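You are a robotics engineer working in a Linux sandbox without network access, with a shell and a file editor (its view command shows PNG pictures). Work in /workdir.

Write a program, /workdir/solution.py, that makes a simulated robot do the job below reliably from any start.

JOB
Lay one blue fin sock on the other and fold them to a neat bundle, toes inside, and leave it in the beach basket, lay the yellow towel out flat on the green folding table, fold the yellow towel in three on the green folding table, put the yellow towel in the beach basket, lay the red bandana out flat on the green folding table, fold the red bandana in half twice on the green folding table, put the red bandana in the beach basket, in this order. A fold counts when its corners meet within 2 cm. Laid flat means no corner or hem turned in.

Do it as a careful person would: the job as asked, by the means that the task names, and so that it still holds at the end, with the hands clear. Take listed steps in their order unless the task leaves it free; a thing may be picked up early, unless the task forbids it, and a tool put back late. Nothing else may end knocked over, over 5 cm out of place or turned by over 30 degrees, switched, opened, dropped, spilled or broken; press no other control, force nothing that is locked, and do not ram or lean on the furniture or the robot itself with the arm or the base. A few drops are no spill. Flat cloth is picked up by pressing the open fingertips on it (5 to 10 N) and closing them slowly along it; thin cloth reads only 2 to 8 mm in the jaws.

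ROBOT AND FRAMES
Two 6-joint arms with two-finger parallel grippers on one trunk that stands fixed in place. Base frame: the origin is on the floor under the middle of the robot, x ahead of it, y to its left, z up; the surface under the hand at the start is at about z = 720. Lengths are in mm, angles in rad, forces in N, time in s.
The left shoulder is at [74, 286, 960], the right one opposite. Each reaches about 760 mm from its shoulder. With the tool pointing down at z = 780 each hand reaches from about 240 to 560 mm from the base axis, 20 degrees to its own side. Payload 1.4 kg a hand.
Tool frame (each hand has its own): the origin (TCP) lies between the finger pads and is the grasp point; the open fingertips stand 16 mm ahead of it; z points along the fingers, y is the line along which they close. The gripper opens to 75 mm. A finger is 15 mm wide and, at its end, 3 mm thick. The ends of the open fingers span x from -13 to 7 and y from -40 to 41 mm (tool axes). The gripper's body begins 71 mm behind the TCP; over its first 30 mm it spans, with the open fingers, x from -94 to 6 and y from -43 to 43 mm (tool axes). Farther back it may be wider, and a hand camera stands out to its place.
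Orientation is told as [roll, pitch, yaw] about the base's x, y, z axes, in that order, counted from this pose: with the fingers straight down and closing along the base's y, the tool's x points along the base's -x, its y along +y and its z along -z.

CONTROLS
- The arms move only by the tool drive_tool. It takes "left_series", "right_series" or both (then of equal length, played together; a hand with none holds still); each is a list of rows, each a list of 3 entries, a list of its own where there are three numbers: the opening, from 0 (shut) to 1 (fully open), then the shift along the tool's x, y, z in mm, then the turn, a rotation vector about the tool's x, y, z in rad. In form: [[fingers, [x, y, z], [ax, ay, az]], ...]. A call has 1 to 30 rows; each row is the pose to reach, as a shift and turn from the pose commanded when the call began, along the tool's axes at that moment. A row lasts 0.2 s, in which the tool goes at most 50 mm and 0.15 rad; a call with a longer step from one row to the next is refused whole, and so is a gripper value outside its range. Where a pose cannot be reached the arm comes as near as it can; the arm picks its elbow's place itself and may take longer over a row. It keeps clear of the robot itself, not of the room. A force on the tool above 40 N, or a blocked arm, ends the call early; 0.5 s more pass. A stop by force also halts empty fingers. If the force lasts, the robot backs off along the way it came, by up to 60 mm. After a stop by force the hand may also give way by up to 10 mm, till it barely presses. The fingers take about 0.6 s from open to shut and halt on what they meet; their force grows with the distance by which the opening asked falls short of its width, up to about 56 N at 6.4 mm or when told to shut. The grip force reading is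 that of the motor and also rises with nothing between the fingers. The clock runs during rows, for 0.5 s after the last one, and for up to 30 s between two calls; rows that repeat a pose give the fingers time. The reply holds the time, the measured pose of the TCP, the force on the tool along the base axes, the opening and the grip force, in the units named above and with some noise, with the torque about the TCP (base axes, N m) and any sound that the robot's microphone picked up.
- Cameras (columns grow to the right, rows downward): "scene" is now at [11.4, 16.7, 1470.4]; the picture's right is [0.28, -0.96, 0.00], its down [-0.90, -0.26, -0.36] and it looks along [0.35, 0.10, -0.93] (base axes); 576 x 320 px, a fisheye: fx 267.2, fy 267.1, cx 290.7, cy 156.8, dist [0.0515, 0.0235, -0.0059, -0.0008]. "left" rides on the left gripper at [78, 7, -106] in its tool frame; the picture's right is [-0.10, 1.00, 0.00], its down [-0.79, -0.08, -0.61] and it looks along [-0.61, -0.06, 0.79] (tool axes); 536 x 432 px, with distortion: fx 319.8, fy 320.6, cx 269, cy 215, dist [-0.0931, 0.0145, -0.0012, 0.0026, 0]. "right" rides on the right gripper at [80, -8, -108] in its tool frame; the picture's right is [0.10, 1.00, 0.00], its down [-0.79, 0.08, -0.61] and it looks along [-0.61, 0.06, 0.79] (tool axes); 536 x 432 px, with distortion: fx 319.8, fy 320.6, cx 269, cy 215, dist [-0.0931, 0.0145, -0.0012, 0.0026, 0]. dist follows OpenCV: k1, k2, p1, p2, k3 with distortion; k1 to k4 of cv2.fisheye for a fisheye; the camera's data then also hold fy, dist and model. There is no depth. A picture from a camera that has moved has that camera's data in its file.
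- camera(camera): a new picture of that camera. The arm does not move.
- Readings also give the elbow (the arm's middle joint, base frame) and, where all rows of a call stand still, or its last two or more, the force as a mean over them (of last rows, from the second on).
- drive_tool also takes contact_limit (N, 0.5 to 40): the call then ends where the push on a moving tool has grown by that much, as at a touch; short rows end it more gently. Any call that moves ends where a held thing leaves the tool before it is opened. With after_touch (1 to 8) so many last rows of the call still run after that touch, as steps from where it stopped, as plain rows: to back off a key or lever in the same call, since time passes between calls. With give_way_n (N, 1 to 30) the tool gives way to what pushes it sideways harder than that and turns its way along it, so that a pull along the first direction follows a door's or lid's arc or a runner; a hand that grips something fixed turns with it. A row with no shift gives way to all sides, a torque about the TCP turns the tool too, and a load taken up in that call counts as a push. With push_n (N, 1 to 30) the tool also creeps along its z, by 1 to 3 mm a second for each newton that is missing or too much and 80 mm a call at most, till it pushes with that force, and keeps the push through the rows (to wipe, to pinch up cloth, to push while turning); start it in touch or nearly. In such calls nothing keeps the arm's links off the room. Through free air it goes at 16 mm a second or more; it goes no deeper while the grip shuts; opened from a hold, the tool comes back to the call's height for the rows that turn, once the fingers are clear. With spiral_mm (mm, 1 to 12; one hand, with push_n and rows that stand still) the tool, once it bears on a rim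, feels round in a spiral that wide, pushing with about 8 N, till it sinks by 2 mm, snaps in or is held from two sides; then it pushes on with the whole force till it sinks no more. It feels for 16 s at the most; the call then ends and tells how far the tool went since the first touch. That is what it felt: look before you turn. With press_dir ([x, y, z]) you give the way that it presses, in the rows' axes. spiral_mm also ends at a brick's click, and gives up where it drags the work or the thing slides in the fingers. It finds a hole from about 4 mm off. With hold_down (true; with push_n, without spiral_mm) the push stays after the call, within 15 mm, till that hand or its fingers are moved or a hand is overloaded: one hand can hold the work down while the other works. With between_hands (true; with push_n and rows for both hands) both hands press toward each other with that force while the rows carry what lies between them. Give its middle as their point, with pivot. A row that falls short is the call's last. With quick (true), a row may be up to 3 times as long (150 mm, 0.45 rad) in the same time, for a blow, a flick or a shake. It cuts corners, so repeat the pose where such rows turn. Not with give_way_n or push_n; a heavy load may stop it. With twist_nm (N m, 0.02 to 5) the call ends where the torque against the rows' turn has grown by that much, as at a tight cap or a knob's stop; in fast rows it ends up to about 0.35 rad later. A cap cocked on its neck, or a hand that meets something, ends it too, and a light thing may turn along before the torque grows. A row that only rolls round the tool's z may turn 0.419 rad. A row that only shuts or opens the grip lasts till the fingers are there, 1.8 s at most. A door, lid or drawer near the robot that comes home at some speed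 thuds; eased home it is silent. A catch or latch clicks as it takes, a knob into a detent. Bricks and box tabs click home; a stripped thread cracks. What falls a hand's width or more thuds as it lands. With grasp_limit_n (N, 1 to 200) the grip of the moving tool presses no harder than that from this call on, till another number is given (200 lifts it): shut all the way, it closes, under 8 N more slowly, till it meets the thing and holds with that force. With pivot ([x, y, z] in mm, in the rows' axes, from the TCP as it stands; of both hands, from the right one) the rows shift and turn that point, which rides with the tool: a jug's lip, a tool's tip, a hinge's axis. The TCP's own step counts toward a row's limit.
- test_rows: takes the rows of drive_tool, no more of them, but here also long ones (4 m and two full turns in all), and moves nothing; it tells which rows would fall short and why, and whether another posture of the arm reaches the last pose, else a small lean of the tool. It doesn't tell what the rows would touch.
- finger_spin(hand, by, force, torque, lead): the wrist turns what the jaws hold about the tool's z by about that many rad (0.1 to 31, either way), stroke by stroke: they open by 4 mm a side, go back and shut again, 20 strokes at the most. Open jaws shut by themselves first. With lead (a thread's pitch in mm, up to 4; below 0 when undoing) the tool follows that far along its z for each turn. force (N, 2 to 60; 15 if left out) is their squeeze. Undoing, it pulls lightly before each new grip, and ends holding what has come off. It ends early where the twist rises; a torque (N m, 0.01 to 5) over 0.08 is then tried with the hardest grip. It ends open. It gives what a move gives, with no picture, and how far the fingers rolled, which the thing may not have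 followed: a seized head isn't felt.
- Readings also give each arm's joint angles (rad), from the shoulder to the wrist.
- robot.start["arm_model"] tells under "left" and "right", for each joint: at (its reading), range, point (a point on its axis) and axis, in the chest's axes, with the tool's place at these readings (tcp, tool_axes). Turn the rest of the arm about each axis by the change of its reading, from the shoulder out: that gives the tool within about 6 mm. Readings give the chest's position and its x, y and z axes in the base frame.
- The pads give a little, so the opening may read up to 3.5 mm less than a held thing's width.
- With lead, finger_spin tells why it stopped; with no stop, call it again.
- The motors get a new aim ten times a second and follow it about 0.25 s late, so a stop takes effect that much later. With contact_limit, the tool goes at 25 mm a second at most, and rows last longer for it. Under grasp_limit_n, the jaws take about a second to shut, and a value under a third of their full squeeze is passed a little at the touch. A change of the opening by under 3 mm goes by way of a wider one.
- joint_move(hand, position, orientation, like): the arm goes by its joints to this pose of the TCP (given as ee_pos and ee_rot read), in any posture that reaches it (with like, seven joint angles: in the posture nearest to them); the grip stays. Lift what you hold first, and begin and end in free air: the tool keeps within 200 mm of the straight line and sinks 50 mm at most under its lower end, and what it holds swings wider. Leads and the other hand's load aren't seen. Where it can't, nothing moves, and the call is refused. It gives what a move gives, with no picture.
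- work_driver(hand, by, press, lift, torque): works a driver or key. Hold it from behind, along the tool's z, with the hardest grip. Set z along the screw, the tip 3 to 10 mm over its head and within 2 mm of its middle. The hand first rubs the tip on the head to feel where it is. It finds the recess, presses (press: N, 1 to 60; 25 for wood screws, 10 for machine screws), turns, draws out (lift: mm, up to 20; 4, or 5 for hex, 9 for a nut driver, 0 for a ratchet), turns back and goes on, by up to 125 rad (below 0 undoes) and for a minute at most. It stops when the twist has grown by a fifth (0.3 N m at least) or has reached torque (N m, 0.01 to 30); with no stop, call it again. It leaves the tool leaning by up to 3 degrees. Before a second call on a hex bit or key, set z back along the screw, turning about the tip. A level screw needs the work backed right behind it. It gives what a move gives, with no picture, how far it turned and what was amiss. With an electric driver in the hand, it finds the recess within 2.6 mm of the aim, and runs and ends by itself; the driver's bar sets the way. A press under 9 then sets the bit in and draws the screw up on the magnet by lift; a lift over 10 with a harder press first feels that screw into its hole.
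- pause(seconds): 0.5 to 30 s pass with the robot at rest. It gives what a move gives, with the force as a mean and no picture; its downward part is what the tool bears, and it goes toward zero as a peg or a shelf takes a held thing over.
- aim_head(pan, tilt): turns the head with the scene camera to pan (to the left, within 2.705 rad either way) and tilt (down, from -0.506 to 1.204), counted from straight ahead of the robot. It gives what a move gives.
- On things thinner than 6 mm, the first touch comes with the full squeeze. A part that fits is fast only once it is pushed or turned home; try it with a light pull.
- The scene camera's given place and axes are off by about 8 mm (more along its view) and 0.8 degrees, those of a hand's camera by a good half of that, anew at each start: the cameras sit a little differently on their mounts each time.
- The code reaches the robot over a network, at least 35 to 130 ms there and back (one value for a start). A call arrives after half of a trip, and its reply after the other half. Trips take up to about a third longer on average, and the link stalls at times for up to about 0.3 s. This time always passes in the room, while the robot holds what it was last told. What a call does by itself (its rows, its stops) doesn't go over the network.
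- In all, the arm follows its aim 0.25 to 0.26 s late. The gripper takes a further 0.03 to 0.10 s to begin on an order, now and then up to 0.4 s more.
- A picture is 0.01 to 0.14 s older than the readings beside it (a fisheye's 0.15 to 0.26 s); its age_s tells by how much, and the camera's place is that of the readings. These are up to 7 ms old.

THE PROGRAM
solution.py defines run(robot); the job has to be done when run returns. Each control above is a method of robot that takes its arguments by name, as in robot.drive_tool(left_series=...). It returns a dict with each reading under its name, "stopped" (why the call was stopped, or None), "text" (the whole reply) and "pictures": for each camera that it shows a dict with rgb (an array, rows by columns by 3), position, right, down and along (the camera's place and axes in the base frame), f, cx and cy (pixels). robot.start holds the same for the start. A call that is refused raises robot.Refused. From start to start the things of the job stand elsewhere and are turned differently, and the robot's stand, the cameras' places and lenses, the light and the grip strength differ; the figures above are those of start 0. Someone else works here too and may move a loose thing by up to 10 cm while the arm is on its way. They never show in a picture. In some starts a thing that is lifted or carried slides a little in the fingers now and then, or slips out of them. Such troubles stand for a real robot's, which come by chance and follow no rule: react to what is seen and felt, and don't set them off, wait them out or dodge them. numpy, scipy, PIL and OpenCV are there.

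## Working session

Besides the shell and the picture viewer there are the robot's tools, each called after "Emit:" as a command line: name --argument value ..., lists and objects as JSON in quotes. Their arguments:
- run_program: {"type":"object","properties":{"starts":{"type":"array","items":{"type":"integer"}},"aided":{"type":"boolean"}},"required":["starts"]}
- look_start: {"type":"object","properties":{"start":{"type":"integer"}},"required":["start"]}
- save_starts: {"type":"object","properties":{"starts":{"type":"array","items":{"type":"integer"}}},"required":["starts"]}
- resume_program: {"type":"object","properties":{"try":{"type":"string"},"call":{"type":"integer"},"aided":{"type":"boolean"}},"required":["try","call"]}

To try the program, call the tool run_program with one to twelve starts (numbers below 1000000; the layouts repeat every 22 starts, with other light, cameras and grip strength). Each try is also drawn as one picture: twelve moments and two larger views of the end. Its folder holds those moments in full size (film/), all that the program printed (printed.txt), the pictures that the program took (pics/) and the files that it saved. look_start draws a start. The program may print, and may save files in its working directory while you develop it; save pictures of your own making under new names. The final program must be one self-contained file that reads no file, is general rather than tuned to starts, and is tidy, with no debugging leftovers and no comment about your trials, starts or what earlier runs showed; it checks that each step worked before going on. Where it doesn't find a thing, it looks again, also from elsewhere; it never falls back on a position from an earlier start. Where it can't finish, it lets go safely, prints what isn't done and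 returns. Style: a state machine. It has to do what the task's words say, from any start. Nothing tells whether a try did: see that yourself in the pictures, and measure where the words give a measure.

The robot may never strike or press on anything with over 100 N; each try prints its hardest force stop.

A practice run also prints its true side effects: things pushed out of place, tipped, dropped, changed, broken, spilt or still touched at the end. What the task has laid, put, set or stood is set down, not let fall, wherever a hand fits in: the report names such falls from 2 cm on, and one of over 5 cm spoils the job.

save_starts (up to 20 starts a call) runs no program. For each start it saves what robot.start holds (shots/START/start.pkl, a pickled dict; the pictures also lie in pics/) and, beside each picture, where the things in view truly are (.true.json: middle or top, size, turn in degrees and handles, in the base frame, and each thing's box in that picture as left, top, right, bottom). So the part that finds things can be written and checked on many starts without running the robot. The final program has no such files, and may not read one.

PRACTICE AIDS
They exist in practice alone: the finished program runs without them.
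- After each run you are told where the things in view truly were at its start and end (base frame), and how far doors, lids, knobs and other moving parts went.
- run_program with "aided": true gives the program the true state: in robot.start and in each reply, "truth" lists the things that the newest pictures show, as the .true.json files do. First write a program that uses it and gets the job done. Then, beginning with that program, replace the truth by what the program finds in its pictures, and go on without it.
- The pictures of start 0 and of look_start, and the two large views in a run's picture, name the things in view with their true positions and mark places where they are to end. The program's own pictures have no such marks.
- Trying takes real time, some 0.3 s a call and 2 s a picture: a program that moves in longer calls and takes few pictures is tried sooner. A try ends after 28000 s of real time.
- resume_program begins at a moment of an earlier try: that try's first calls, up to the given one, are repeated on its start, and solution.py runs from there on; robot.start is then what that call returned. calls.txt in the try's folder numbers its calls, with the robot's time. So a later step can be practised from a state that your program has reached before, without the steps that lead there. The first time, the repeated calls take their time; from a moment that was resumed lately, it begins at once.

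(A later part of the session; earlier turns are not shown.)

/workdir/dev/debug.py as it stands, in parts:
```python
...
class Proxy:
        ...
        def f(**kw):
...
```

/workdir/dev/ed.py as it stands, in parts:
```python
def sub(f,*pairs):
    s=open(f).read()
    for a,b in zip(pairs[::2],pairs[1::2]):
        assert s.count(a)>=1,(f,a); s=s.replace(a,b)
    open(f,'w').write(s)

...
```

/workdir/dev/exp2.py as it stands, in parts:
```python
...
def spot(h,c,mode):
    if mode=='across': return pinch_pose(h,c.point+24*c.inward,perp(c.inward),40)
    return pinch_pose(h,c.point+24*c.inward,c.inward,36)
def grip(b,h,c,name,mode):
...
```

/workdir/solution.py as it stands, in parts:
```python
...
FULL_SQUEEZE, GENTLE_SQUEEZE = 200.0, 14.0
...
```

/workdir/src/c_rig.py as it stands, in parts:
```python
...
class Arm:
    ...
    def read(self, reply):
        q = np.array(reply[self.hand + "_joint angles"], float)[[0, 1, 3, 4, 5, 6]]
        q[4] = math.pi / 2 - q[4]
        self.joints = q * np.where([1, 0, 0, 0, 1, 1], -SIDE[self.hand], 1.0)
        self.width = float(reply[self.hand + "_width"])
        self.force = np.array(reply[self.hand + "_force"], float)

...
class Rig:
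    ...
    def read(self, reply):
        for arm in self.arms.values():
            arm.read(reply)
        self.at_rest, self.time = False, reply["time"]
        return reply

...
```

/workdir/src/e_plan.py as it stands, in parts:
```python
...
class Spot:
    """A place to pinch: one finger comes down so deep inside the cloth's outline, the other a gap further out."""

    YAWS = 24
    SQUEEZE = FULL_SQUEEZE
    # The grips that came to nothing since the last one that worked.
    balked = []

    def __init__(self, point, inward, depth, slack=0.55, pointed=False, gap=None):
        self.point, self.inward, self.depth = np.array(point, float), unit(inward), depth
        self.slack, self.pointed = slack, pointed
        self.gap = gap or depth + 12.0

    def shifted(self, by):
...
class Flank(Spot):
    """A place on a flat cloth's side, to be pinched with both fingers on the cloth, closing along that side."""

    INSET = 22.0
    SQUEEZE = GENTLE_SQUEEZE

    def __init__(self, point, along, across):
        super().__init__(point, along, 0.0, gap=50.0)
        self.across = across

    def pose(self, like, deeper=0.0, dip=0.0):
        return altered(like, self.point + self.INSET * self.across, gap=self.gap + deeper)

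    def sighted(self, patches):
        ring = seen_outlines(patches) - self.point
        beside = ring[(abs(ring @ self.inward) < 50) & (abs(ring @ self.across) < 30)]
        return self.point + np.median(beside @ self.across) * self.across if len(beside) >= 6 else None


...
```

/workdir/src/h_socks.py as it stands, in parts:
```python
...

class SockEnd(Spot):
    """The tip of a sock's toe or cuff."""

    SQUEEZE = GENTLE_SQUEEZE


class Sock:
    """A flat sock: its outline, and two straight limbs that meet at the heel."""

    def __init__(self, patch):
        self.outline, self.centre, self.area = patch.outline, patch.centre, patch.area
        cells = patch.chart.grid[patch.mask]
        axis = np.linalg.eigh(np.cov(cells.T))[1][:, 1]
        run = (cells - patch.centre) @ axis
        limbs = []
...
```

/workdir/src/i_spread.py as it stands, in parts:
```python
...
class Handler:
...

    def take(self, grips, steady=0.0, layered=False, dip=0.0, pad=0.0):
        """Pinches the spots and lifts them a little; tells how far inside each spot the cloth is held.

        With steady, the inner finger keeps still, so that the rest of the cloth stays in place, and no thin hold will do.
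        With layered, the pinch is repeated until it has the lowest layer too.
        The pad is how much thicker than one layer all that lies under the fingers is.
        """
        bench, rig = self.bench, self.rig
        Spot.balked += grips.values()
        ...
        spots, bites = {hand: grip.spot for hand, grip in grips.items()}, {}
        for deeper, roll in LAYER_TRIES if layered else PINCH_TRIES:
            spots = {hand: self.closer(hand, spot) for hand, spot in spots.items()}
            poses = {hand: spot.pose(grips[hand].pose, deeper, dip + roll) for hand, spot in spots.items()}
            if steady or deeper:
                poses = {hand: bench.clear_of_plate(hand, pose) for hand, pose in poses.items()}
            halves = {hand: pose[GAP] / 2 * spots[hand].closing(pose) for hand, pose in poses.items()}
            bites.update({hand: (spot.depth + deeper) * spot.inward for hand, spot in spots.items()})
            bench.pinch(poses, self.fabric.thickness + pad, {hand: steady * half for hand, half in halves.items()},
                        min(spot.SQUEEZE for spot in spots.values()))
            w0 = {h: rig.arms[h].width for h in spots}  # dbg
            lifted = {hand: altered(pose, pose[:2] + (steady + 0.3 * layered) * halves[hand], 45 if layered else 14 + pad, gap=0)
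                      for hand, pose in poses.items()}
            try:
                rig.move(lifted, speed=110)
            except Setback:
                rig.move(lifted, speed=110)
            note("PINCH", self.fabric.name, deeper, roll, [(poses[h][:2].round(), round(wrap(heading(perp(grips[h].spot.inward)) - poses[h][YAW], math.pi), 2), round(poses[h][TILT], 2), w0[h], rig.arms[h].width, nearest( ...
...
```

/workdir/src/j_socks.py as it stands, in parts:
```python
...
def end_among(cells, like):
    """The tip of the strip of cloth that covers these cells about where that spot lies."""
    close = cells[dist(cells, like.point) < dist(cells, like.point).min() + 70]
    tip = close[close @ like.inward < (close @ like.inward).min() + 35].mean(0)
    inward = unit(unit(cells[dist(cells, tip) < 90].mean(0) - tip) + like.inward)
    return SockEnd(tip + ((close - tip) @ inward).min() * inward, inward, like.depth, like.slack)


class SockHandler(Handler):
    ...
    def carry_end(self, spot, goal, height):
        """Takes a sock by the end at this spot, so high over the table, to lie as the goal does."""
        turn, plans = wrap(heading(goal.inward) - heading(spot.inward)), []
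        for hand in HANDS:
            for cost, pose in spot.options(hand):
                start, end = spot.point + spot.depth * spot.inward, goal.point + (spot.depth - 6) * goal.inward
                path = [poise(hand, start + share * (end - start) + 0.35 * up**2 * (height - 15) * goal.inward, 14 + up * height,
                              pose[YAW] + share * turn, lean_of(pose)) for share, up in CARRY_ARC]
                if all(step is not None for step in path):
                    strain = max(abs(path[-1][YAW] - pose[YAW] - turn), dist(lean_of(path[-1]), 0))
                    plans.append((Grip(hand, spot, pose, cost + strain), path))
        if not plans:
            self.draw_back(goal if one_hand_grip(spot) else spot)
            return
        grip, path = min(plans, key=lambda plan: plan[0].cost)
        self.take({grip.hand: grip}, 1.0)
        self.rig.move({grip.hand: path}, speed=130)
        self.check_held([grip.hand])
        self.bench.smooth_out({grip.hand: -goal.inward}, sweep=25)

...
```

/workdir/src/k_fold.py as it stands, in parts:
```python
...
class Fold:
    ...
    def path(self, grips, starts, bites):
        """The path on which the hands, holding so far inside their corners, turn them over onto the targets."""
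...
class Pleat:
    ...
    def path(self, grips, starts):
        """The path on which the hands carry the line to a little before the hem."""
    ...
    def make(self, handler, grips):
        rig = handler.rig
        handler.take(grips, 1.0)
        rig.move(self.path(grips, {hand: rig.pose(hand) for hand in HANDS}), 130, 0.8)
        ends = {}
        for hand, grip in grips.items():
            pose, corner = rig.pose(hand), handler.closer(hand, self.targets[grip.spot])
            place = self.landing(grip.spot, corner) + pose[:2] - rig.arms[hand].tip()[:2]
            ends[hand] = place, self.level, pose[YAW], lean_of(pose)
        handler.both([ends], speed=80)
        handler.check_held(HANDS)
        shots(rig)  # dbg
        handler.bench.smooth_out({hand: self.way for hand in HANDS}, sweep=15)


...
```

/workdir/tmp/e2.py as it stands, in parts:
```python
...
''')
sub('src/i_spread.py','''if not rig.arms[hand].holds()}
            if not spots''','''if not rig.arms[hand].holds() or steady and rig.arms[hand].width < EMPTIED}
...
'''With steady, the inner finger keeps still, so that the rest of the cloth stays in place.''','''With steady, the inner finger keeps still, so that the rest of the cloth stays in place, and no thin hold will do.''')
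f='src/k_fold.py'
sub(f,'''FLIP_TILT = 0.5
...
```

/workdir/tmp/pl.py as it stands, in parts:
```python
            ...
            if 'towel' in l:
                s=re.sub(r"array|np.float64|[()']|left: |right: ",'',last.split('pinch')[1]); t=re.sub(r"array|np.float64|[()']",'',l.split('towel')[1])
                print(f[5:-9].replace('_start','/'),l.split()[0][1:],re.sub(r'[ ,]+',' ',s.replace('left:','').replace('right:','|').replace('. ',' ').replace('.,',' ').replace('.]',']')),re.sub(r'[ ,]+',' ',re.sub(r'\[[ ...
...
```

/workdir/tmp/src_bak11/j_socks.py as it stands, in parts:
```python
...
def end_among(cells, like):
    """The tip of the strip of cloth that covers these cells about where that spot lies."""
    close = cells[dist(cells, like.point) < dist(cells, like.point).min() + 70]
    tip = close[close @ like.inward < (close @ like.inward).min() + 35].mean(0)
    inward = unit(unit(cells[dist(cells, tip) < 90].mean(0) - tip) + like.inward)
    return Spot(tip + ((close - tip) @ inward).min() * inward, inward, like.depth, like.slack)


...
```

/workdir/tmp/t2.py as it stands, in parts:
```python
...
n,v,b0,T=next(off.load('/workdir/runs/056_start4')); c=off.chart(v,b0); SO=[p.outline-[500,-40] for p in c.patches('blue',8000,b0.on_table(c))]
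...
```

Emit:
run_program --starts '[57,59,53,60,61,62]' --aided true

```text
start 57: the program ran to its end; ended at 38 s after 18 calls; force stops 0; side effects: none; picture: runs/090_start57/film.png
truly, at the start (base frame, mm): beach basket top [444.0, -781.0, 724.0], turned 87.0 degrees; blue fin sock middle [380.0, -274.0, 723.0], its own corners (two of the hem, then the upper outer ends) [[229.0, -166.0, 726.0], [343.0, -349.0, 722.0], [566.0, -333.0, 723.0], [556.0, -258.0, 726.0]], the middle of its top edge [359.0, -253.0, 722.0], 100% lying open; blue fin sock middle [375.0, -450.0, 723.0], its own corners (two of the hem, then the upper outer ends) [[254.0, -309.0, 726.0], [320.0, -515.0, 722.0], [541.0, -553.0, 723.0], [549.0, -478.0, 726.0]], the middle of its top edge [359.0, -425.0, 722.0], 100% lying open; yellow towel middle [341.0, 63.0, 740.0], its own corners [[306.0, 110.0, 723.0], [416.0, 178.0, 723.0], [447.0, 94.0, 735.0], [201.0, 49.0, 723.0]], 28% lying open; green folding table top [500.0, -340.0, 720.0], turned -90.0 degrees; red bandana middle [639.0, 35.0, 749.0], its own corners [[660.0, 46.0, 721.0], [574.0, -98.0, 721.0], [700.0, 62.0, 773.0], [691.0, 197.0, 721.0]], 17% lying open
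truly, at the end (base frame, mm): beach basket top [444.0, -781.0, 724.0], turned 87.0 degrees; blue fin sock middle [380.0, -274.0, 723.0], its own corners (two of the hem, then the upper outer ends) [[229.0, -166.0, 726.0], [343.0, -349.0, 722.0], [566.0, -333.0, 723.0], [556.0, -258.0, 726.0]], the middle of its top edge [359.0, -253.0, 722.0], 100% lying open; blue fin sock middle [375.0, -450.0, 723.0], its own corners (two of the hem, then the upper outer ends) [[254.0, -309.0, 726.0], [320.0, -515.0, 722.0], [541.0, -553.0, 723.0], [549.0, -478.0, 726.0]], the middle of its top edge [359.0, -425.0, 722.0], 100% lying open; yellow towel middle [341.0, 63.0, 740.0], its own corners [[306.0, 110.0, 723.0], [416.0, 178.0, 723.0], [447.0, 94.0, 735.0], [201.0, 49.0, 723.0]], 28% lying open; green folding table top [500.0, -340.0, 720.0], turned -90.0 degrees; red bandana middle [639.0, 35.0, 749.0], its own corners [[660.0, 46.0, 721.0], [574.0, -98.0, 721.0], [700.0, 62.0, 773.0], [691.0, 197.0, 721.0]], 17% lying open; beach basket middle [444.0, -781.0, 740.0], turned 87.0 degrees
Setback: a move fell short: out of reach
Setback: a move fell short: out of reach
Setback: a move fell short: out of reach

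start 59: the program ran to its end; ended at 100 s after 69 calls; force stops 0; side effects: none; picture: runs/090_start59/film.png
truly, at the start (base frame, mm): beach basket top [450.0, -500.0, 724.0], turned -90.0 degrees; blue fin sock middle [430.0, -24.0, 723.0], its own corners (two of the hem, then the upper outer ends) [[279.0, 84.0, 726.0], [393.0, -100.0, 722.0], [616.0, -83.0, 723.0], [606.0, -8.0, 726.0]], the middle of its top edge [409.0, -3.0, 722.0], 100% lying open; blue fin sock middle [425.0, -201.0, 723.0], its own corners (two of the hem, then the upper outer ends) [[304.0, -59.0, 726.0], [370.0, -265.0, 722.0], [591.0, -303.0, 723.0], [599.0, -228.0, 726.0]], the middle of its top edge [409.0, -175.0, 722.0], 100% lying open; yellow towel middle [359.0, 233.0, 742.0], its own corners [[309.0, 273.0, 723.0], [410.0, 371.0, 723.0], [448.0, 296.0, 731.0], [241.0, 122.0, 751.0]], 26% lying open; green folding table top [550.0, -90.0, 720.0], turned -90.0 degrees; red bandana middle [704.0, 323.0, 748.0], its own corners [[727.0, 323.0, 721.0], [626.0, 191.0, 722.0], [787.0, 313.0, 721.0], [774.0, 454.0, 721.0]], 17% lying open
truly, at the end (base frame, mm): beach basket top [450.0, -500.0, 724.0], turned -90.0 degrees; blue fin sock middle [429.0, -39.0, 733.0], its own corners (two of the hem, then the upper outer ends) [[450.0, -45.0, 739.0], [395.0, -96.0, 721.0], [392.0, -41.0, 750.0], [411.0, 10.0, 747.0]], the middle of its top edge [411.0, 0.0, 721.0], 48% lying open; blue fin sock middle [422.0, -42.0, 734.0], its own corners (two of the hem, then the upper outer ends) [[468.0, -38.0, 740.0], [398.0, -102.0, 728.0], [356.0, -32.0, 757.0], [381.0, 15.0, 749.0]], the middle of its top edge [418.0, -8.0, 723.0], 44% lying open;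 yellow towel middle [359.0, 233.0, 742.0], its own corners [[309.0, 273.0, 723.0], [410.0, 371.0, 723.0], [448.0, 296.0, 731.0], [244.0, 115.0, 743.0]], 26% lying open; green folding table top [550.0, -90.0, 720.0], turned -90.0 degrees; red bandana middle [704.0, 323.0, 748.0], its own corners [[727.0, 323.0, 721.0], [626.0, 191.0, 722.0], [787.0, 313.0, 721.0], [774.0, 454.0, 721.0]], 17% lying open; beach basket middle [450.0, -500.0, 740.0], turned -90.0 degrees
54 s, lay one sock on the other: done
77 s, fold the toes in: done
100 s, fold the cuffs over: done

start 53: the program ran to its end; ended at 97 s after 68 calls; force stops 0; side effects: none; picture: runs/090_start53/film.png
truly, at the start (base frame, mm): beach basket top [400.0, -750.0, 724.0], turned -90.0 degrees; blue fin sock middle [380.0, -274.0, 723.0], its own corners (two of the hem, then the upper outer ends) [[229.0, -166.0, 726.0], [343.0, -349.0, 722.0], [566.0, -333.0, 723.0], [556.0, -258.0, 726.0]], the middle of its top edge [359.0, -253.0, 722.0], 100% lying open; blue fin sock middle [375.0, -450.0, 723.0], its own corners (two of the hem, then the upper outer ends) [[254.0, -309.0, 726.0], [320.0, -515.0, 722.0], [541.0, -553.0, 723.0], [549.0, -478.0, 726.0]], the middle of its top edge [359.0, -425.0, 722.0], 100% lying open; yellow towel middle [313.0, -8.0, 743.0], its own corners [[267.0, 40.0, 723.0], [365.0, 111.0, 727.0], [392.0, 48.0, 748.0], [231.0, -158.0, 723.0]], 27% lying open; green folding table top [500.0, -340.0, 720.0], turned -90.0 degrees; red bandana middle [656.0, 1.0, 745.0], its own corners [[670.0, 7.0, 721.0], [586.0, -134.0, 723.0], [740.0, 3.0, 721.0], [696.0, 139.0, 721.0]], 16% lying open
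truly, at the end (base frame, mm): beach basket top [400.0, -750.0, 724.0], turned -90.0 degrees; blue fin sock middle [362.0, -283.0, 735.0], its own corners (two of the hem, then the upper outer ends) [[390.0, -283.0, 736.0], [337.0, -343.0, 721.0], [321.0, -293.0, 763.0], [329.0, -238.0, 769.0]], the middle of its top edge [350.0, -246.0, 721.0], 46% lying open; blue fin sock middle [364.0, -281.0, 733.0], its own corners (two of the hem, then the upper outer ends) [[406.0, -288.0, 737.0], [335.0, -338.0, 726.0], [304.0, -286.0, 750.0], [322.0, -232.0, 755.0]], the middle of its top edge [348.0, -244.0, 723.0], 42% lying open; yellow towel middle [334.0, -43.0, 739.0], its own corners [[267.0, 40.0, 723.0], [376.0, 134.0, 723.0], [364.0, -8.0, 762.0], [367.0, -281.0, 739.0]], 41% lying open; green folding table top [500.0, -340.0, 720.0], turned -90.0 degrees; red bandana middle [656.0, 1.0, 745.0], its own corners [[670.0, 7.0, 721.0], [586.0, -134.0, 723.0], [740.0, 3.0, 721.0], [696.0, 139.0, 721.0]], 16% lying open; beach basket middle [400.0, -750.0, 740.0], turned -90.0 degrees
55 s, lay one sock on the other: done
76 s, fold the toes in: done
97 s, fold the cuffs over: done

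start 60: the program ran to its end; ended at 129 s after 83 calls; force stops 0; side effects: none; picture: runs/090_start60/film.png
truly, at the start (base frame, mm): beach basket top [523.0, 425.0, 724.0], turned 95.0 degrees; blue fin sock middle [570.0, -76.0, 723.0], its own corners (two of the hem, then the upper outer ends) [[721.0, -184.0, 726.0], [607.0, -1.0, 722.0], [384.0, -17.0, 723.0], [394.0, -92.0, 726.0]], the middle of its top edge [591.0, -97.0, 722.0], 100% lying open; blue fin sock middle [575.0, 100.0, 723.0], its own corners (two of the hem, then the upper outer ends) [[696.0, -41.0, 726.0], [630.0, 165.0, 722.0], [409.0, 203.0, 723.0], [401.0, 128.0, 726.0]], the middle of its top edge [591.0, 75.0, 722.0], 100% lying open; yellow towel middle [624.0, -412.0, 742.0], its own corners [[681.0, -444.0, 723.0], [612.0, -543.0, 723.0], [543.0, -489.0, 732.0], [724.0, -288.0, 759.0]], 26% lying open; green folding table top [450.0, -10.0, 720.0], turned 90.0 degrees; red bandana middle [321.0, -359.0, 754.0], its own corners [[296.0, -369.0, 721.0], [382.0, -233.0, 721.0], [262.0, -358.0, 721.0], [283.0, -501.0, 721.0]], 15% lying open
truly, at the end (base frame, mm): beach basket top [523.0, 425.0, 724.0], turned 95.0 degrees; blue fin sock middle [446.0, -63.0, 736.0], its own corners (two of the hem, then the upper outer ends) [[412.0, -59.0, 741.0], [466.0, -2.0, 721.0], [498.0, -58.0, 756.0], [484.0, -105.0, 764.0]], the middle of its top edge [455.0, -99.0, 721.0], 45% lying open; blue fin sock middle [442.0, -57.0, 734.0], its own corners (two of the hem, then the upper outer ends) [[404.0, -54.0, 747.0], [487.0, -7.0, 725.0], [497.0, -48.0, 742.0], [474.0, -113.0, 745.0]], the middle of its top edge [470.0, -103.0, 724.0], 40% lying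 open; yellow towel middle [624.0, -412.0, 742.0], its own corners [[681.0, -444.0, 723.0], [612.0, -543.0, 723.0], [543.0, -489.0, 732.0], [724.0, -288.0, 759.0]], 26% lying open; green folding table top [450.0, -10.0, 720.0], turned 90.0 degrees; red bandana middle [321.0, -359.0, 754.0], its own corners [[296.0, -369.0, 721.0], [382.0, -233.0, 721.0], [262.0, -358.0, 721.0], [283.0, -501.0, 721.0]], 15% lying open; beach basket middle [523.0, 425.0, 740.0], turned 95.0 degrees; middle sliding door middle [81.0, 688.0, 1032.0], slid to 950.0 (shut 0.0, open 950.0); inner sliding door middle [86.0, 728.0, 1032.0], slid to 1900.0 (shut 0.0, open 1900.0)
truly, parts that move: middle sliding door slides from 0 (shut) to 950 (open) mm: 950 at the start, 950 to 950 on the way, 950 at the end; inner sliding door slides from 0 (shut) to 1900 (open) mm: 1900 at the start, 1900 to 1900 on the way, 1900 at the end
81 s, lay one sock on the other: done
105 s, fold the toes in: done
128 s, fold the cuffs over: done

start 61: the program ran to its end; ended at 99 s after 70 calls; force stops 1, the hardest at 40 N; side effects: none; picture: runs/090_start61/film.png
truly, at the start (base frame, mm): beach basket top [400.0, -550.0, 724.0], turned -90.0 degrees; blue fin sock middle [380.0, -74.0, 723.0], its own corners (two of the hem, then the upper outer ends) [[229.0, 34.0, 726.0], [343.0, -150.0, 722.0], [566.0, -133.0, 723.0], [556.0, -58.0, 726.0]], the middle of its top edge [359.0, -53.0, 722.0], 100% lying open; blue fin sock middle [375.0, -251.0, 723.0], its own corners (two of the hem, then the upper outer ends) [[254.0, -109.0, 726.0], [320.0, -315.0, 722.0], [541.0, -353.0, 723.0], [549.0, -278.0, 726.0]], the middle of its top edge [359.0, -225.0, 722.0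], 100% lying open; yellow towel middle [350.0, 300.0, 742.0], its own corners [[302.0, 317.0, 723.0], [370.0, 438.0, 723.0], [433.0, 381.0, 735.0], [236.0, 220.0, 747.0]], 26% lying open; green folding table top [500.0, -140.0, 720.0], turned -90.0 degrees; red bandana middle [667.0, 280.0, 749.0], its own corners [[689.0, 298.0, 721.0], [628.0, 140.0, 723.0], [742.0, 315.0, 745.0], [665.0, 439.0, 728.0]], 15% lying open
truly, at the end (base frame, mm): beach basket top [400.0, -550.0, 724.0], turned -90.0 degrees; blue fin sock middle [363.0, -85.0, 735.0], its own corners (two of the hem, then the upper outer ends) [[389.0, -96.0, 740.0], [355.0, -148.0, 721.0], [330.0, -86.0, 766.0], [321.0, -29.0, 754.0]], the middle of its top edge [350.0, -50.0, 721.0], 44% lying open; blue fin sock middle [366.0, -88.0, 734.0], its own corners (two of the hem, then the upper outer ends) [[404.0, -93.0, 740.0], [358.0, -147.0, 725.0], [316.0, -92.0, 770.0], [306.0, -46.0, 754.0]], the middle of its top edge [356.0, -50.0, 723.0], 41% lying open; yellow towel middle [350.0, 300.0, 742.0], its own corners [[302.0, 317.0, 723.0], [370.0, 438.0, 723.0], [433.0, 381.0, 735.0], [236.0, 220.0, 747.0]], 26% lying open; green folding table top [500.0, -140.0, 720.0], turned -90.0 degrees; red bandana middle [667.0, 280.0, 749.0], its own corners [[689.0, 298.0, 721.0], [628.0, 140.0, 723.0], [742.0, 315.0, 745.0], [665.0, 439.0, 728.0]], 15% lying open; beach basket middle [400.0, -550.0, 740.0], turned -90.0 degrees
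51 s, lay one sock on the other: done
77 s, fold the toes in: done
99 s, fold the cuffs over: done

start 62: the program ran to its end; ended at 105 s after 68 calls; force stops 0; side effects: none; picture: runs/090_start62/film.png
truly, at the start (base frame, mm): beach basket top [400.0, -450.0, 724.0], turned -90.0 degrees; blue fin sock middle [380.0, 26.0, 723.0], its own corners (two of the hem, then the upper outer ends) [[229.0, 134.0, 726.0], [343.0, -50.0, 722.0], [566.0, -33.0, 723.0], [556.0, 42.0, 726.0]], the middle of its top edge [359.0, 47.0, 722.0], 100% lying open; blue fin sock middle [375.0, -151.0, 723.0], its own corners (two of the hem, then the upper outer ends) [[254.0, -9.0, 726.0], [320.0, -215.0, 722.0], [541.0, -253.0, 723.0], [549.0, -178.0, 726.0]], the middle of its top edge [359.0, -125.0, 722.0], 100% lying open; yellow towel middle [394.0, 301.0, 742.0], its own corners [[348.0, 347.0, 723.0], [444.0, 419.0, 723.0], [474.0, 355.0, 732.0], [311.0, 160.0, 723.0]], 28% lying open; green folding table top [500.0, -40.0, 720.0], turned -90.0 degrees; red bandana middle [637.0, 386.0, 748.0], its own corners [[661.0, 396.0, 721.0], [588.0, 248.0, 722.0], [697.0, 406.0, 745.0], [685.0, 527.0, 729.0]], 15% lying open
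truly, at the end (base frame, mm): beach basket top [400.0, -450.0, 724.0], turned -90.0 degrees; blue fin sock middle [365.0, 20.0, 735.0], its own corners (two of the hem, then the upper outer ends) [[371.0, 19.0, 740.0], [356.0, -47.0, 721.0], [344.0, 8.0, 759.0], [354.0, 65.0, 766.0]], the middle of its top edge [350.0, 50.0, 721.0], 46% lying open; blue fin sock middle [365.0, 34.0, 732.0], its own corners (two of the hem, then the upper outer ends) [[404.0, 36.0, 741.0], [364.0, -35.0, 725.0], [285.0, 33.0, 732.0], [303.0, 90.0, 727.0]], the middle of its top edge [360.0, 61.0, 721.0], 44% lying open; yellow towel middle [394.0, 301.0, 742.0], its own corners [[348.0, 347.0, 723.0], [444.0, 419.0, 723.0], [474.0, 355.0, 732.0], [314.0, 155.0, 723.0]], 28% lying open; green folding table top [500.0, -40.0, 720.0], turned -90.0 degrees; red bandana middle [637.0, 386.0, 748.0], its own corners [[661.0, 396.0, 721.0], [588.0, 248.0, 722.0], [697.0, 406.0, 745.0], [685.0, 527.0, 729.0]], 15% lying open; beach basket middle [400.0, -450.0, 740.0], turned -90.0 degrees
56 s, lay one sock on the other: done
79 s, fold the toes in: done
105 s, fold the cuffs over: done
```

```bash
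cd /workdir; cut -c1-170 runs/090_start57/log.txt; grep -h "PINCH\|TEXT\|real" runs/090_start{59,53,60,61,62}/log.txt | sed 's/np.float64//g; s/array//g' | cut -c1-150; grep -n -B4 -A3 "force on" runs/090_start61/full.txt | cut -c1-200
```

```text
[2 4s] anchor left True [-1.23  1.61  1.44]
[3 4s] anchor right True [ 0.55  0.21 -1.05]
[5 10s] TEXT ['right hand out of reach, approached as far as the arm can: row 10 (row 10: the arm would meet the other arm; short by 40.0 mm and 0.0 rad)']
[5 10s] SETBACK a move fell short: out of reach
[5 10s] gap 26.14 True
[6 11s] let go False
[8 15s] anchor right True [-0.38  0.55 -0.07]
[8 15s] parked
[10 21s] TEXT ['left hand out of reach, approached as far as the arm can: row 10 (row 10: the arm would meet the other arm; short by 8.0 mm and 0.017 rad)']
[10 21s] SETBACK a move fell short: out of reach
[10 21s] gap 24.70 True
[11 23s] let go False
[13 27s] anchor left True [ 0.54 -0.97  0.39]
[13 27s] parked
[15 32s] TEXT ['left hand out of reach, approached as far as the arm can: row 9 (row 9: the arm would meet the other arm; short by 12.0 mm and 0.052 rad)']
[15 32s] SETBACK a move fell short: out of reach
[15 32s] gap -10.19 True
[16 34s] let go False
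[18 38s] anchor left True [ 1.04 -0.44 -0.51]
[18 38s] parked
[18 38s] real 39.34
[14 18s] PINCH sock 0.00 0.04 [(([ 583., -264.]), (0.0), (0.0), 12.7, 3.6, '#2:187')]
[30 42s] PINCH sock 0.00 0.04 [(([ 293., -115.]), (0.0), (0.0), 15.4, 2.5, '#1:75')]
[46 66s] PINCH sock 0.00 0.04 [(([288.,  75.]), (0.0), (0.0), 5.5, 3.4, '#0:7')]
[62 89s] PINCH sock 0.00 0.04 [(([595., -66.]), (0.52), (0.6), 17.5, 3.2, '#2:13')]
[69 100s] real 312.18
[14 20s] PINCH sock 0.00 0.04 [(([ 529., -528.]), (0.26), (0.0), 3.9, 3.1, '#2:196')]
[29 44s] PINCH sock 0.00 0.04 [(([ 240., -371.]), (-0.0), (-0.2), 3.3, 3.3, '#1:81')]
[45 66s] PINCH sock 0.00 0.04 [(([ 232., -181.]), (0.0), (-0.6), 21.5, 3.8, '#0:12')]
[61 87s] PINCH sock 0.00 0.04 [(([ 538., -299.]), (0.0), (0.0), 15.5, 6.3, '#2:25')]
[68 97s] real 286.59
[14 19s] PINCH sock 0.00 0.04 [(([403., -51.]), (0.0), (0.0), 4.3, 3.7, '#3:30')]
[29 42s] PINCH sock 0.00 0.04 [(([423., 167.]), (0.0), (0.0), 3.3, 2.9, '#1:168')]
[44 69s] PINCH sock 0.00 0.04 [(([598., -17.]), (0.26), (0.6), 2.2, 2.2, '#1:110')]
[60 94s] PINCH sock 0.00 0.04 [(([ 578., -157.]), (0.0), (0.3), 12.5, 3.4, '#0:15')]
[76 117s] PINCH sock 0.00 0.04 [(([271., -49.]), (0.0), (0.0), 11.0, 5.2, '#2:21')]
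[83 128s] real 343.31
[14 17s] PINCH sock 0.00 0.04 [(([ 533., -314.]), (0.0), (0.0), 12.3, 4.1, '#2:186')]
[29 39s] PINCH sock 0.00 0.04 [(([ 247., -171.]), (0.0), (0.0), 12.8, 3.5, '#1:76')]
[46 65s] PINCH sock 0.00 0.04 [(([234.,  28.]), (-0.26), (-0.5), 11.3, 4.4, '#0:10')]
[63 89s] PINCH sock 0.00 0.04 [(([ 544., -100.]), (0.0), (0.0), 7.3, 7.1, '#2:30')]
[70 99s] real 328.80
[14 18s] PINCH sock 0.00 0.04 [(([ 529., -212.]), (0.0), (0.0), 8.0, 3.6, '#2:191')]
[29 44s] PINCH sock 0.00 0.04 [(([243., -67.]), (0.0), (-0.2), 10.4, 2.7, '#1:73')]
[45 68s] PINCH sock 0.00 0.04 [(([248., 126.]), (0.26), (-0.4), 16.8, 5.7, '#0:19')]
[61 93s] PINCH sock 0.00 0.04 [(([539.,  12.]), (-0.26), (0.5), 6.2, 5.8, '#3:27')]
[68 105s] real 286.15
39-[37 51s] SOCKFOLD 0 33192.00 4464 [374. 155.] T [[-140, 130, 4], [-46, -65, 1], [178, -73, 2], [176, 3, 5], [-117, 118, 7], [-41, -67, 8], [160, -78, 3], [177, -16, 9]] top 24
40-[38 54s]     r [234.88  20.41 780.     0.91  -0.3    0.    70.  ] off [0. 3. 4.] F [0.  0.  0.3] w 69.90
41-[40 56s] closer right [230.07  39.3 ] [-1.37  8.08]
42-[41 57s]     r [233.51  28.49 735.     0.91  -0.45  -0.06  58.  ] off [1. 2. 1.] F [-1.4 -0.7 -0.3] w 58.00
43:[42 58s] STOPPED stopped in row 4 (right hand): the force on the tool passed its limit at 40 N (the readings are from after the stop); the commanded pose is now the measured one
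44-[42 58s]     r [233.94  28.26 700.88   0.9   -0.45  -0.06  58.  ] off [ 3. 10. 31.] F [1.1 2.5 2.1] w 58.00
45-[43 61s]     r [233.94  28.26 700.88   0.9   -0.45  -0.06  58.  ] off [ 2.  7. 27.] F [-0.2 -2.2 10.6] w 58.40
46-[43 61s] pinch {'right': (array([236.,  35., 728.]), array([-0.2, -2.2, 10.6]), -19)}
```

```bash
cd /workdir && for f in runs/08[2-9]*/log.txt runs/090*/log.txt; do l=$(grep "SOCKFOLD 1" $f | tail -1); [ -n "$l" ] && echo "${f:5:12} ${l#*SOCKFOLD 1}" | python3 -c "
import sys,re
l=sys.stdin.read(); m=re.search(r'T (\[\[.*\]\]) top (\d+)',l); T=eval(m[1]); print(l[:12],l[12:].split('T')[0],'cuff z',[T[i][2] for i in (2,3,6,7)],'x',[T[i][0] for i in (0,4,2,3,6,7)],'top',m[2])"; done | tail -32
```

```text
082_start2/l   12928.00 0 [152. 109.]  cuff z [41, 42, 29, 31] x [23, 37, -46, -38, -54, -50] top 46
082_start23/   11576.00 0 [116. 124.]  cuff z [36, 32, 50, 40] x [17, 21, -19, 37, -24, 28] top 53
082_start35/   13120.00 0 [144. 115.]  cuff z [40, 41, 32, 25] x [34, 35, -51, -40, -51, -40] top 41
087_start39/   13308.00 0 [147. 111.]  cuff z [37, 26, 26, 9] x [27, 39, -55, -44, -74, -59] top 45
088_start45/   14008.00 0 [148. 118.]  cuff z [46, 31, 22, 32] x [15, 31, -28, -14, -52, -45] top 63
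088_start50/   13788.00 0 [146. 118.]  cuff z [35, 40, 28, 21] x [26, 42, -50, -39, -65, -46] top 45
088_start53/   13704.00 0 [162. 109.]  cuff z [29, 47, 31, 35] x [28, 38, -50, -26, -59, -39] top 47
088_start54/   13944.00 0 [140. 125.]  cuff z [49, 30, 37, 20] x [20, 34, -46, -39, -59, -48] top 50
088_start55/   14804.00 0 [147. 124.]  cuff z [29, 40, 35, 26] x [31, 39, -41, -37, -63, -42] top 43
088_start57/   13220.00 0 [149. 112.]  cuff z [33, 39, 29, 23] x [28, 41, -63, -38, -73, -49] top 43
088_start59/   23196.00 4884 [276. 119.]  cuff z [2, 3, 8, 13] x [-3, -7, 116, 127, 132, 128] top 28
088_start60/   12984.00 0 [142. 113.]  cuff z [32, 33, 21, 13] x [46, 39, -52, -26, -55, -26] top 36
088_start61/   13044.00 0 [149. 109.]  cuff z [43, 29, 39, 16] x [3, 33, -46, -47, -63, -62] top 44
088_start62/   13980.00 0 [147. 117.]  cuff z [41, 37, 31, 23] x [24, 35, -56, -39, -69, -48] top 42
088_start63/   13588.00 0 [148. 117.]  cuff z [41, 39, 30, 32] x [31, 39, -56, -41, -69, -53] top 46
088_start65/   13152.00 0 [146. 112.]  cuff z [36, 41, 34, 28] x [27, 36, -45, 12, -64, -30] top 43
089_start53/   13364.00 0 [150. 108.]  cuff z [42, 35, 31, 14] x [22, 37, -58, -37, -69, -44] top 42
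089_start59/   12272.00 0 [147. 106.]  cuff z [30, 24, 209, 185] x [39, -37, -20, 14, -143, -166] top 221
090_start53/   12724.00 0 [149. 105.]  cuff z [43, 49, 30, 35] x [30, 45, -40, -25, -56, -31] top 50
090_start59/   15184.00 0 [155. 121.]  cuff z [30, 27, 37, 29] x [20, 39, -37, -12, -72, -41] top 40
090_start60/   13136.00 0 [140. 112.]  cuff z [36, 44, 22, 25] x [49, 56, -37, -17, -37, -6] top 46
090_start61/   13424.00 0 [145. 114.]  cuff z [46, 34, 50, 34] x [21, 36, -37, -40, -51, -57] top 50
090_start62/   16040.00 0 [155. 126.]  cuff z [39, 46, 12, 7] x [10, 45, -18, -2, -74, -51] top 46
```

```bash
cd /workdir && for f in runs/08[8-9]*/log.txt runs/090*/log.txt; do grep -m1 "SOCKFOLD 0" $f | awk -v f=${f:5:11} '{printf "%s %s; ", f,$5}'; done; echo
python3 - <<'E'
import sys; sys.path.insert(0,'dev')
from ed import *
sub('src/h_socks.py','class SockEnd(Spot):\n    """The tip of a sock\'s toe or cuff."""\n\n    SQUEEZE = GENTLE_SQUEEZE\n\n\nclass Sock:',"class Sock:","SockEnd(","Spot(")
sub('src/j_socks.py',"return SockEnd(tip","return Spot(tip","self.take({grip.hand: grip}, 1.0)","self.take({grip.hand: grip}, 1.0, squeeze=GENTLE_SQUEEZE)")
sub('src/e_plan.py',"    SQUEEZE = GENTLE_SQUEEZE\n","","    SQUEEZE = FULL_SQUEEZE\n","")
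sub('src/i_spread.py',"dip=0.0, pad=0.0):","dip=0.0, pad=0.0, squeeze=FULL_SQUEEZE):",""" for hand, half in halves.items()},
                        min(spot.SQUEEZE for spot in spots.values()))""",""" for hand, half in halves.items()}, squeeze)""")
sub('src/k_fold.py',"handler.take(grips, 1.0)\n","handler.take(grips, 1.0, squeeze=GENTLE_SQUEEZE)\n")
E
grep -n "SQUEEZE" src/*.py | cut -c1-150; python3 dev/build.py final; cat > tmp/lint.py <<'E'
import ast,builtins,symtable,sys
src=open('/workdir/solution.py').read()
top=symtable.symtable(src,'s','exec'); G={s.get_name() for s in top.get_symbols() if s.is_assigned() or s.is_imported() or s.is_namespace()}
used=set()
def walk(t):
    for s in t.get_symbols():
        if s.is_global() and s.is_referenced():
            used.add(s.get_name())
            if s.get_name() not in G and not hasattr(builtins,s.get_name()): print('undefined',s.get_name(),t.get_name())
    free={n for c in t.get_children() for n in allfree(c)}
    if t.get_type()=='function':
        for s in t.get_symbols():
            if s.is_local() and not s.is_referenced() and s.get_name() not in free and s.get_name() not in('_','self','.0'): print('unused local',t.get_name(),s.get_name())
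    for c in t.get_children(): walk(c)
def allfree(t): return {s.get_name() for s in t.get_symbols() if s.is_free()}|{n for c in t.get_children() for n in allfree(c)}
walk(top); used|={s.get_name() for s in top.get_symbols() if s.is_referenced()}
print('unused globals',G-used)
tree=ast.parse(src); attrs={n.attr for n in ast.walk(tree) if isinstance(n,ast.Attribute) and isinstance(n.ctx,ast.Load)}
print('unused methods',[f.name for c in tree.body if isinstance(c,ast.ClassDef) for f in c.body if isinstance(f,ast.FunctionDef) and f.name not in attrs and f.name!='__init__'])
print('unread attrs',{n.attr for n in ast.walk(tree) if isinstance(n,ast.Attribute) and isinstance(n.ctx,ast.Store)}-attrs)
print(len(src.splitlines()),'lines; longest',max(map(len,src.splitlines())))
E
python3 tmp/lint.py; cat tmp/t2.py | head -60; cat dev/debug.py | head -90
```

```text
088_start45 32540.00; 088_start50 32248.00; 088_start53 32620.00; 088_start54 34140.00; 088_start55 33740.00; 088_start57 32800.00; 088_start59 33864.00; 088_start60 32068.00; 088_start61 32888.00; 088_start62 32184.00; 088_start63 34144.00; 088_start65 32908.00; 089_start53 31468.00; 089_start59 31216.00; 090_start53 31716.00; 090_start59 34412.00; 090_start60 31740.00; 090_start61 33192.00; 090_start62 34632.00; 
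src/c_rig.py:8:FULL_SQUEEZE, GENTLE_SQUEEZE = 200.0, 14.0
src/c_rig.py:33:        self.anchored, self.slipped, self.squeeze = False, False, FULL_SQUEEZE
src/c_rig.py:173:    def play(self, poses, quick=False, squeeze=FULL_SQUEEZE):
src/f_bench.py:345:            if squeeze < FULL_SQUEEZE:
src/i_spread.py:92:    def take(self, grips, steady=0.0, layered=False, dip=0.0, pad=0.0, squeeze=FULL_SQUEEZE):
src/j_socks.py:86:        self.take({grip.hand: grip}, 1.0, squeeze=GENTLE_SQUEEZE)
src/k_fold.py:117:        handler.take(grips, 1.0, squeeze=GENTLE_SQUEEZE)
unused local pieces least
unused local pieces labels
unused local __init__ marks
unused local move legs
unused local move lags
unused local move t
unused local sweep marks
unused local gripper_mask width
unused local gripper_mask finger
unused local seen_by_hands values
unused local pose dip
unused local pose dip
unused local one_hand_grip spot
unused local two_hand_grips end
unused local two_hand_grips turn
unused local carrying_options height
unused local carrying_options yaw
unused local carrying_options leans
unused local genexpr share
unused local clear_path wishes
unused local genexpr hand
unused local genexpr hand
unused local plan_travel starts
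unused local plan_travel goals
unused local plan_travel moving
unused local plan_travel paths
unused local run_through index
unused local run_through labels
unused local find_basket rim
unused local park wide
unused local genexpr height
unused local track_basket centre
unused local clear_of_plate pose
unused local settle tolerance
unused local settle errors
unused local press thickness
unused local press force
unused local press arms
unused local slide sinks
unused local pinch shifts
unused local pinch pose
unused local release gap
unused local smooth_out arms
unused local smooth_out out
unused local smooth_out places
unused local __init__ bite
unused local __init__ points
unused local freedom index
unused local landed_free x
unused local landed_free length
unused local point share
unused local point marks
unused local take dip
unused local take roll
unused local stroke yaw
unused local abreast x
unused local abreast height
unused local abreast span
unused local plan_hoist centre
unused local plan_hoist swing
unused local plan_hoist share
unused local plan_hoist height
unused local spread worths
unused local rated_holds room
unused local improve promise
unused local plan_slide hand
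unused local plan_slide flow
unused local draw_back yaw
unused local carry_end height
unused local carry_end start
unused local carry_end end
unused local turn_over level
unused local turn_over stroke
unused local stow place
unused local stow offset
unused local lead quad
unused local take_lead grip
unused local untidy_corner quad
unused local draw_in end_bearing
unused local draw_in start
unused local poses lining
unused globals {'run'}
unused methods ['farthest']
unread attrs set()
2807 lines; longest 144
import sys; sys.path.insert(0,'/workdir/dev')
from fake import *
import off
n,v,b0,T=next(off.load('/workdir/runs/056_start4')); c=off.chart(v,b0); SO=[p.outline-[500,-40] for p in c.patches('blue',8000,b0.on_table(c))]
debug.S["quiet"]=True; Sheet.beside_border=lambda s:np.ones(len(s.patch.outline)); Handler.left_behind=lambda *a:False; SO=[o-2*-perp(unit(np.roll(o,-2,0)-np.roll(o,2,0))) for o in SO]
MK={Fold:Fold.make,Pleat:Pleat.make}
LUMP={0:((309,-422),(609,-442)),1:((640,426),(301,445)),3:((653,96),(385,47)),4:((604,299),(327,296)),5:((561,94),(269,125)),13:((639,35),(341,63)),9:((656,1),(313,-8)),20:((570,242),(291,246)),7:((726,331),(428,295)),16:((321,-359),(624,-412))}
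for lay in map(int,sys.argv[1:]):
    b=bench(lay); W=b.rig.things; S=job_states(b); print('layout',lay,b.middle); k=-1 if lay in(0,16) else 1
    W['blue']=[b.table.centre+k*o for o in SO]; so=S[1].act.__self__
    tr('stack',S[1].act)
    l=so.lower; cuff=l.ends()[1]; sh=min((r*unit(cuff.point-l.centre) for r in range(0,240,30)),key=so.awkwardness); print('   shift',sh); so.lower=l=l.moved(l.centre+sh); W['blue']=[l.outline]
    tr('stack',S[1].act); l0=so.lower; tr('back',lambda:so.draw_back(l.ends()[1])); tr('back',lambda:so.draw_back(l.ends()[0])); so.lower=l0; tr('toes',S[2].act); tr('cuffs',S[3].act); W['blue']=box(*l.point(.5),0,130,90); tr('toes',S[2].act); tr('cuffs',S[3].act)
    tr('stow',S[4].act)
    W['blue']=box(*b.by_basket(*NOOK),0,130,90); tr('check',S[5].act)
    W['red']=box(*LUMP[lay][0],0,140,250); W['yellow']=box(*LUMP[lay][1],0,200,230)
    for i in range(4):
        if tr('room',S[6].act)!=AGAIN: break
        e=min((b.rig.pose(h) for h in HANDS),key=lambda p:p[2])[:2]; print('   ->',e); W['red']=box(*e,0,160,160)
    tr('out',S[7].act); tr('room',S[8].act); del W['red']
    for o,col in((9,'yellow'),(12,'red')):
        sp=S[o].act.__self__; F=sp.fabric; W.pop('yellow',0); W[col]=box(390 if o==9 else 450,b.middle,0,*F.sides)
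        def slide(patch,goal,turn,f=sp.slide):
            sp.known=[(patch.centre,1)]; w=sp.way; f(patch,goal,turn); t=wrap(heading(sp.way)-heading(w)); e=sp.known[0][0]; e=e-10*unit(e-patch.centre); W[col]=[e+turned(W[col][0]-patch.centre,t)]; print('     slide',goal.round(),round(turn,2),e.round(),round(t,2))
        def flip(fold,h,grips,f=MK[sp.manner]):
            f(fold,h,grips); way=fold.way if o==9 else list(fold.targets.values())[0][2]; P=W[col][0]; size=np.subtract(F.creases[i].size,5); c=P.mean(0); c=c+way*(((P-c)@way).max()-4-size[0]/2); W[col]=box(*c,heading(way),*size); print('     flip')
        def draw(*a,f=sp.draw_in,**k):
            f(*a,**k); print('     draw'); W[col]=box(*b.basket.centre,0,*F.creases[-1].size[::-1]) if sp.set_down else W[col]
        sp.slide,sp.manner.make,sp.draw_in=slide,flip,draw
        tr('lay',S[o].act); q=sp.look().quad()
        q.sides[0]-=25; tr('draw',lambda:sp.touch_up(q))
        for i in range(len(F.creases)+1):
            for j in range(5):
                if tr(S[o+1+i].name,S[o+1+i].act)!=AGAIN: break
        W[col]=box(*b.by_basket(70,-150),0.7*SIDE[b.basket_hand],*F.creases[-1].size); sp.set_down=False; W[col]=box(*b.basket.centre,0,150,150); tr('again',S[o+1+len(F.creases)].act)
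"""development aids: log file, annotated pictures, robot proxy"""
import os, time, pickle, numpy as np, cv2
np.set_printoptions(suppress=True, precision=2, linewidth=220)
S = dict(n=0, t=0.0, truth={}, k=0, live=False, t0=time.time(), log=[], quiet=False)
def note(*a, level=1):
    line = '[%d %.0fs] ' % (S['n'], S['t']) + ' '.join(('%.2f' % x) if isinstance(x, (float, np.floating)) else str(x).replace('\n', '') for x in a)
    if not S['live']:
        if level < 2 and not S['quiet']: print(line)
        return
    open('full.txt', 'a').write(line + '\n')
    if level < 2: open('log.txt', 'a').write(line + '\n')
COL = [(255, 0, 255), (255, 255, 0), (0, 140, 255), (255, 255, 255), (0, 0, 0), (0, 255, 0)]
def draw(chart, lines=(), points=(), size=None, text=''):
    im = (chart.image * 130).clip(0, 255).astype('u1')[..., ::-1].copy()
    im[~chart.seen] = im[~chart.seen] // 2 + np.array([50, 0, 50], 'u1')
    k = chart.step if size is None else size / max(im.shape[:2])
    im = cv2.resize(im, None, fx=k, fy=k, interpolation=cv2.INTER_LINEAR)
    P = lambda p: np.round((chart.cells(np.asarray(p, float)[..., :2]) + 0.5) * k - 0.5).astype(np.int32)
    for i, l in enumerate(lines):
        if l is not None and len(l): cv2.polylines(im, [P(l)], True, COL[i % 6], 1)
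    for i, p in enumerate(points):
        if p is not None and len(p):
            for q in np.atleast_2d(p): cv2.circle(im, tuple(int(v) for v in P(q)), 3, COL[i % 6], -1)
    im = np.ascontiguousarray(im.transpose(1, 0, 2)[::-1, ::-1])
    cv2.putText(im, text, (3, 16), 0, 0.55, (255, 255, 255), 1, cv2.LINE_AA)
    return im
def own(name):
    t = truth(name)
    return np.array(t[0]['own_corners']) if t else np.zeros((0, 3))
def nearest(name, p):
    c = own(name)
    if not len(c): return None
    d = np.linalg.norm(c - p, axis=1); return '#%d:%.0f' % (d.argmin(), d.min())
def lowest(name, rig):
    c = own(name)
    return round(max(a.tip()[2] for a in rig.arms.values()) - c[:, 2].min()) if len(c) else None
def show(name, chart, lines=(), points=(), colour=None):
    points = list(points) + [None] * (2 - len(points)) + [own(colour)]
    if not S['live']:
        S['last'] = draw(chart, lines, points, text=name); return
    os.makedirs('dbg', exist_ok=True); S['k'] += 1
    cv2.imwrite('dbg/%03d_%04d_%s.jpg' % (S['k'], S['n'], name.replace(' ', '_')), draw(chart, lines, points, text='%d %s' % (S['n'], name)))
def truth(name):
    return S['truth'].get(name)
class Proxy:
    def __init__(self, robot, n=0):
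        self.r = robot; self.start = robot.start; self.Refused = robot.Refused; S['live'] = True; S['n'] = n; self.last = robot.start
        self.eat(robot.start)
    def eat(self, r):
        if 'time' in r: S['t'] = r['time']; self.last = r
        T = {}
        for t in r.get('truth', []) or []:
            if 'own_corners' in t: T.setdefault(t['name'].split()[0], []).append(t)
        S['truth'].update(T)
    def __getattr__(self, name):
        def f(**kw):
            if time.time() - S['t0'] > V.get('real', 1e9) or os.path.exists('/workdir/dev/STOP'): raise TimeoutError('out of real time')
            r = getattr(self.r, name)(**kw); S['n'] += 1; self.eat(r)
            if r.get('stopped'): note('STOPPED', r['stopped'])
            if name == 'camera':
                os.makedirs('meta', exist_ok=True)
                c = kw['camera']
                pickle.dump(dict(camera=c, picture=r['pictures'][c], truth=r.get('truth'),
                                 reply={k: v for k, v in self.last.items() if k not in ('pictures', 'text', 'truth')}), open('meta/%04d.pkl' % S['n'], 'wb'))
            else:
                extra = [l for l in r['text'].split('\n') if not l.startswith(('left_', 'right_', 'chest', 'head', 'time', 'stop', 'left joints allow', 'right joints allow'))]
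                if extra: note('TEXT', extra)
            return r
        return f
V={}
PICS=[]
def shots(rig,hs=('left','right')):
    if V.get('shots'):
        for h in hs: PICS.append(rig.snapshot(h).rgb[20:330,60:480])
def true_state(colour, points=None):
    t = truth(colour)
    if not t: return ''
    C = np.array(t[0]['own_corners']); s = 'T open %.2f top %d sides %s z %s' % (t[0]['lies_open'], t[0]['top_z'] - 720, np.linalg.norm((C - np.roll(C, 1, 0))[:, :2], axis=1).round(), (C[:, 2] - 720).round())
    if points is not None and t[0]['lies_open'] > 0.9: s += ' in %s' % np.linalg.norm(np.array(points)[:, None] - C[:, :2], axis=-1).min(1).round()
    return s
def true_local(colour, origin, way):
    t = truth(colour)
    if not t: return ''
    C = np.vstack([k['own_corners'] for k in t]); A = np.array([way, [-way[1], way[0]]])
    return 'T %s top %d' % (np.column_stack([(C[:, :2] - origin) @ A.T, C[:, 2] - 720]).round().astype(int).tolist(), max(k['top_z'] for k in t) - 720)
```

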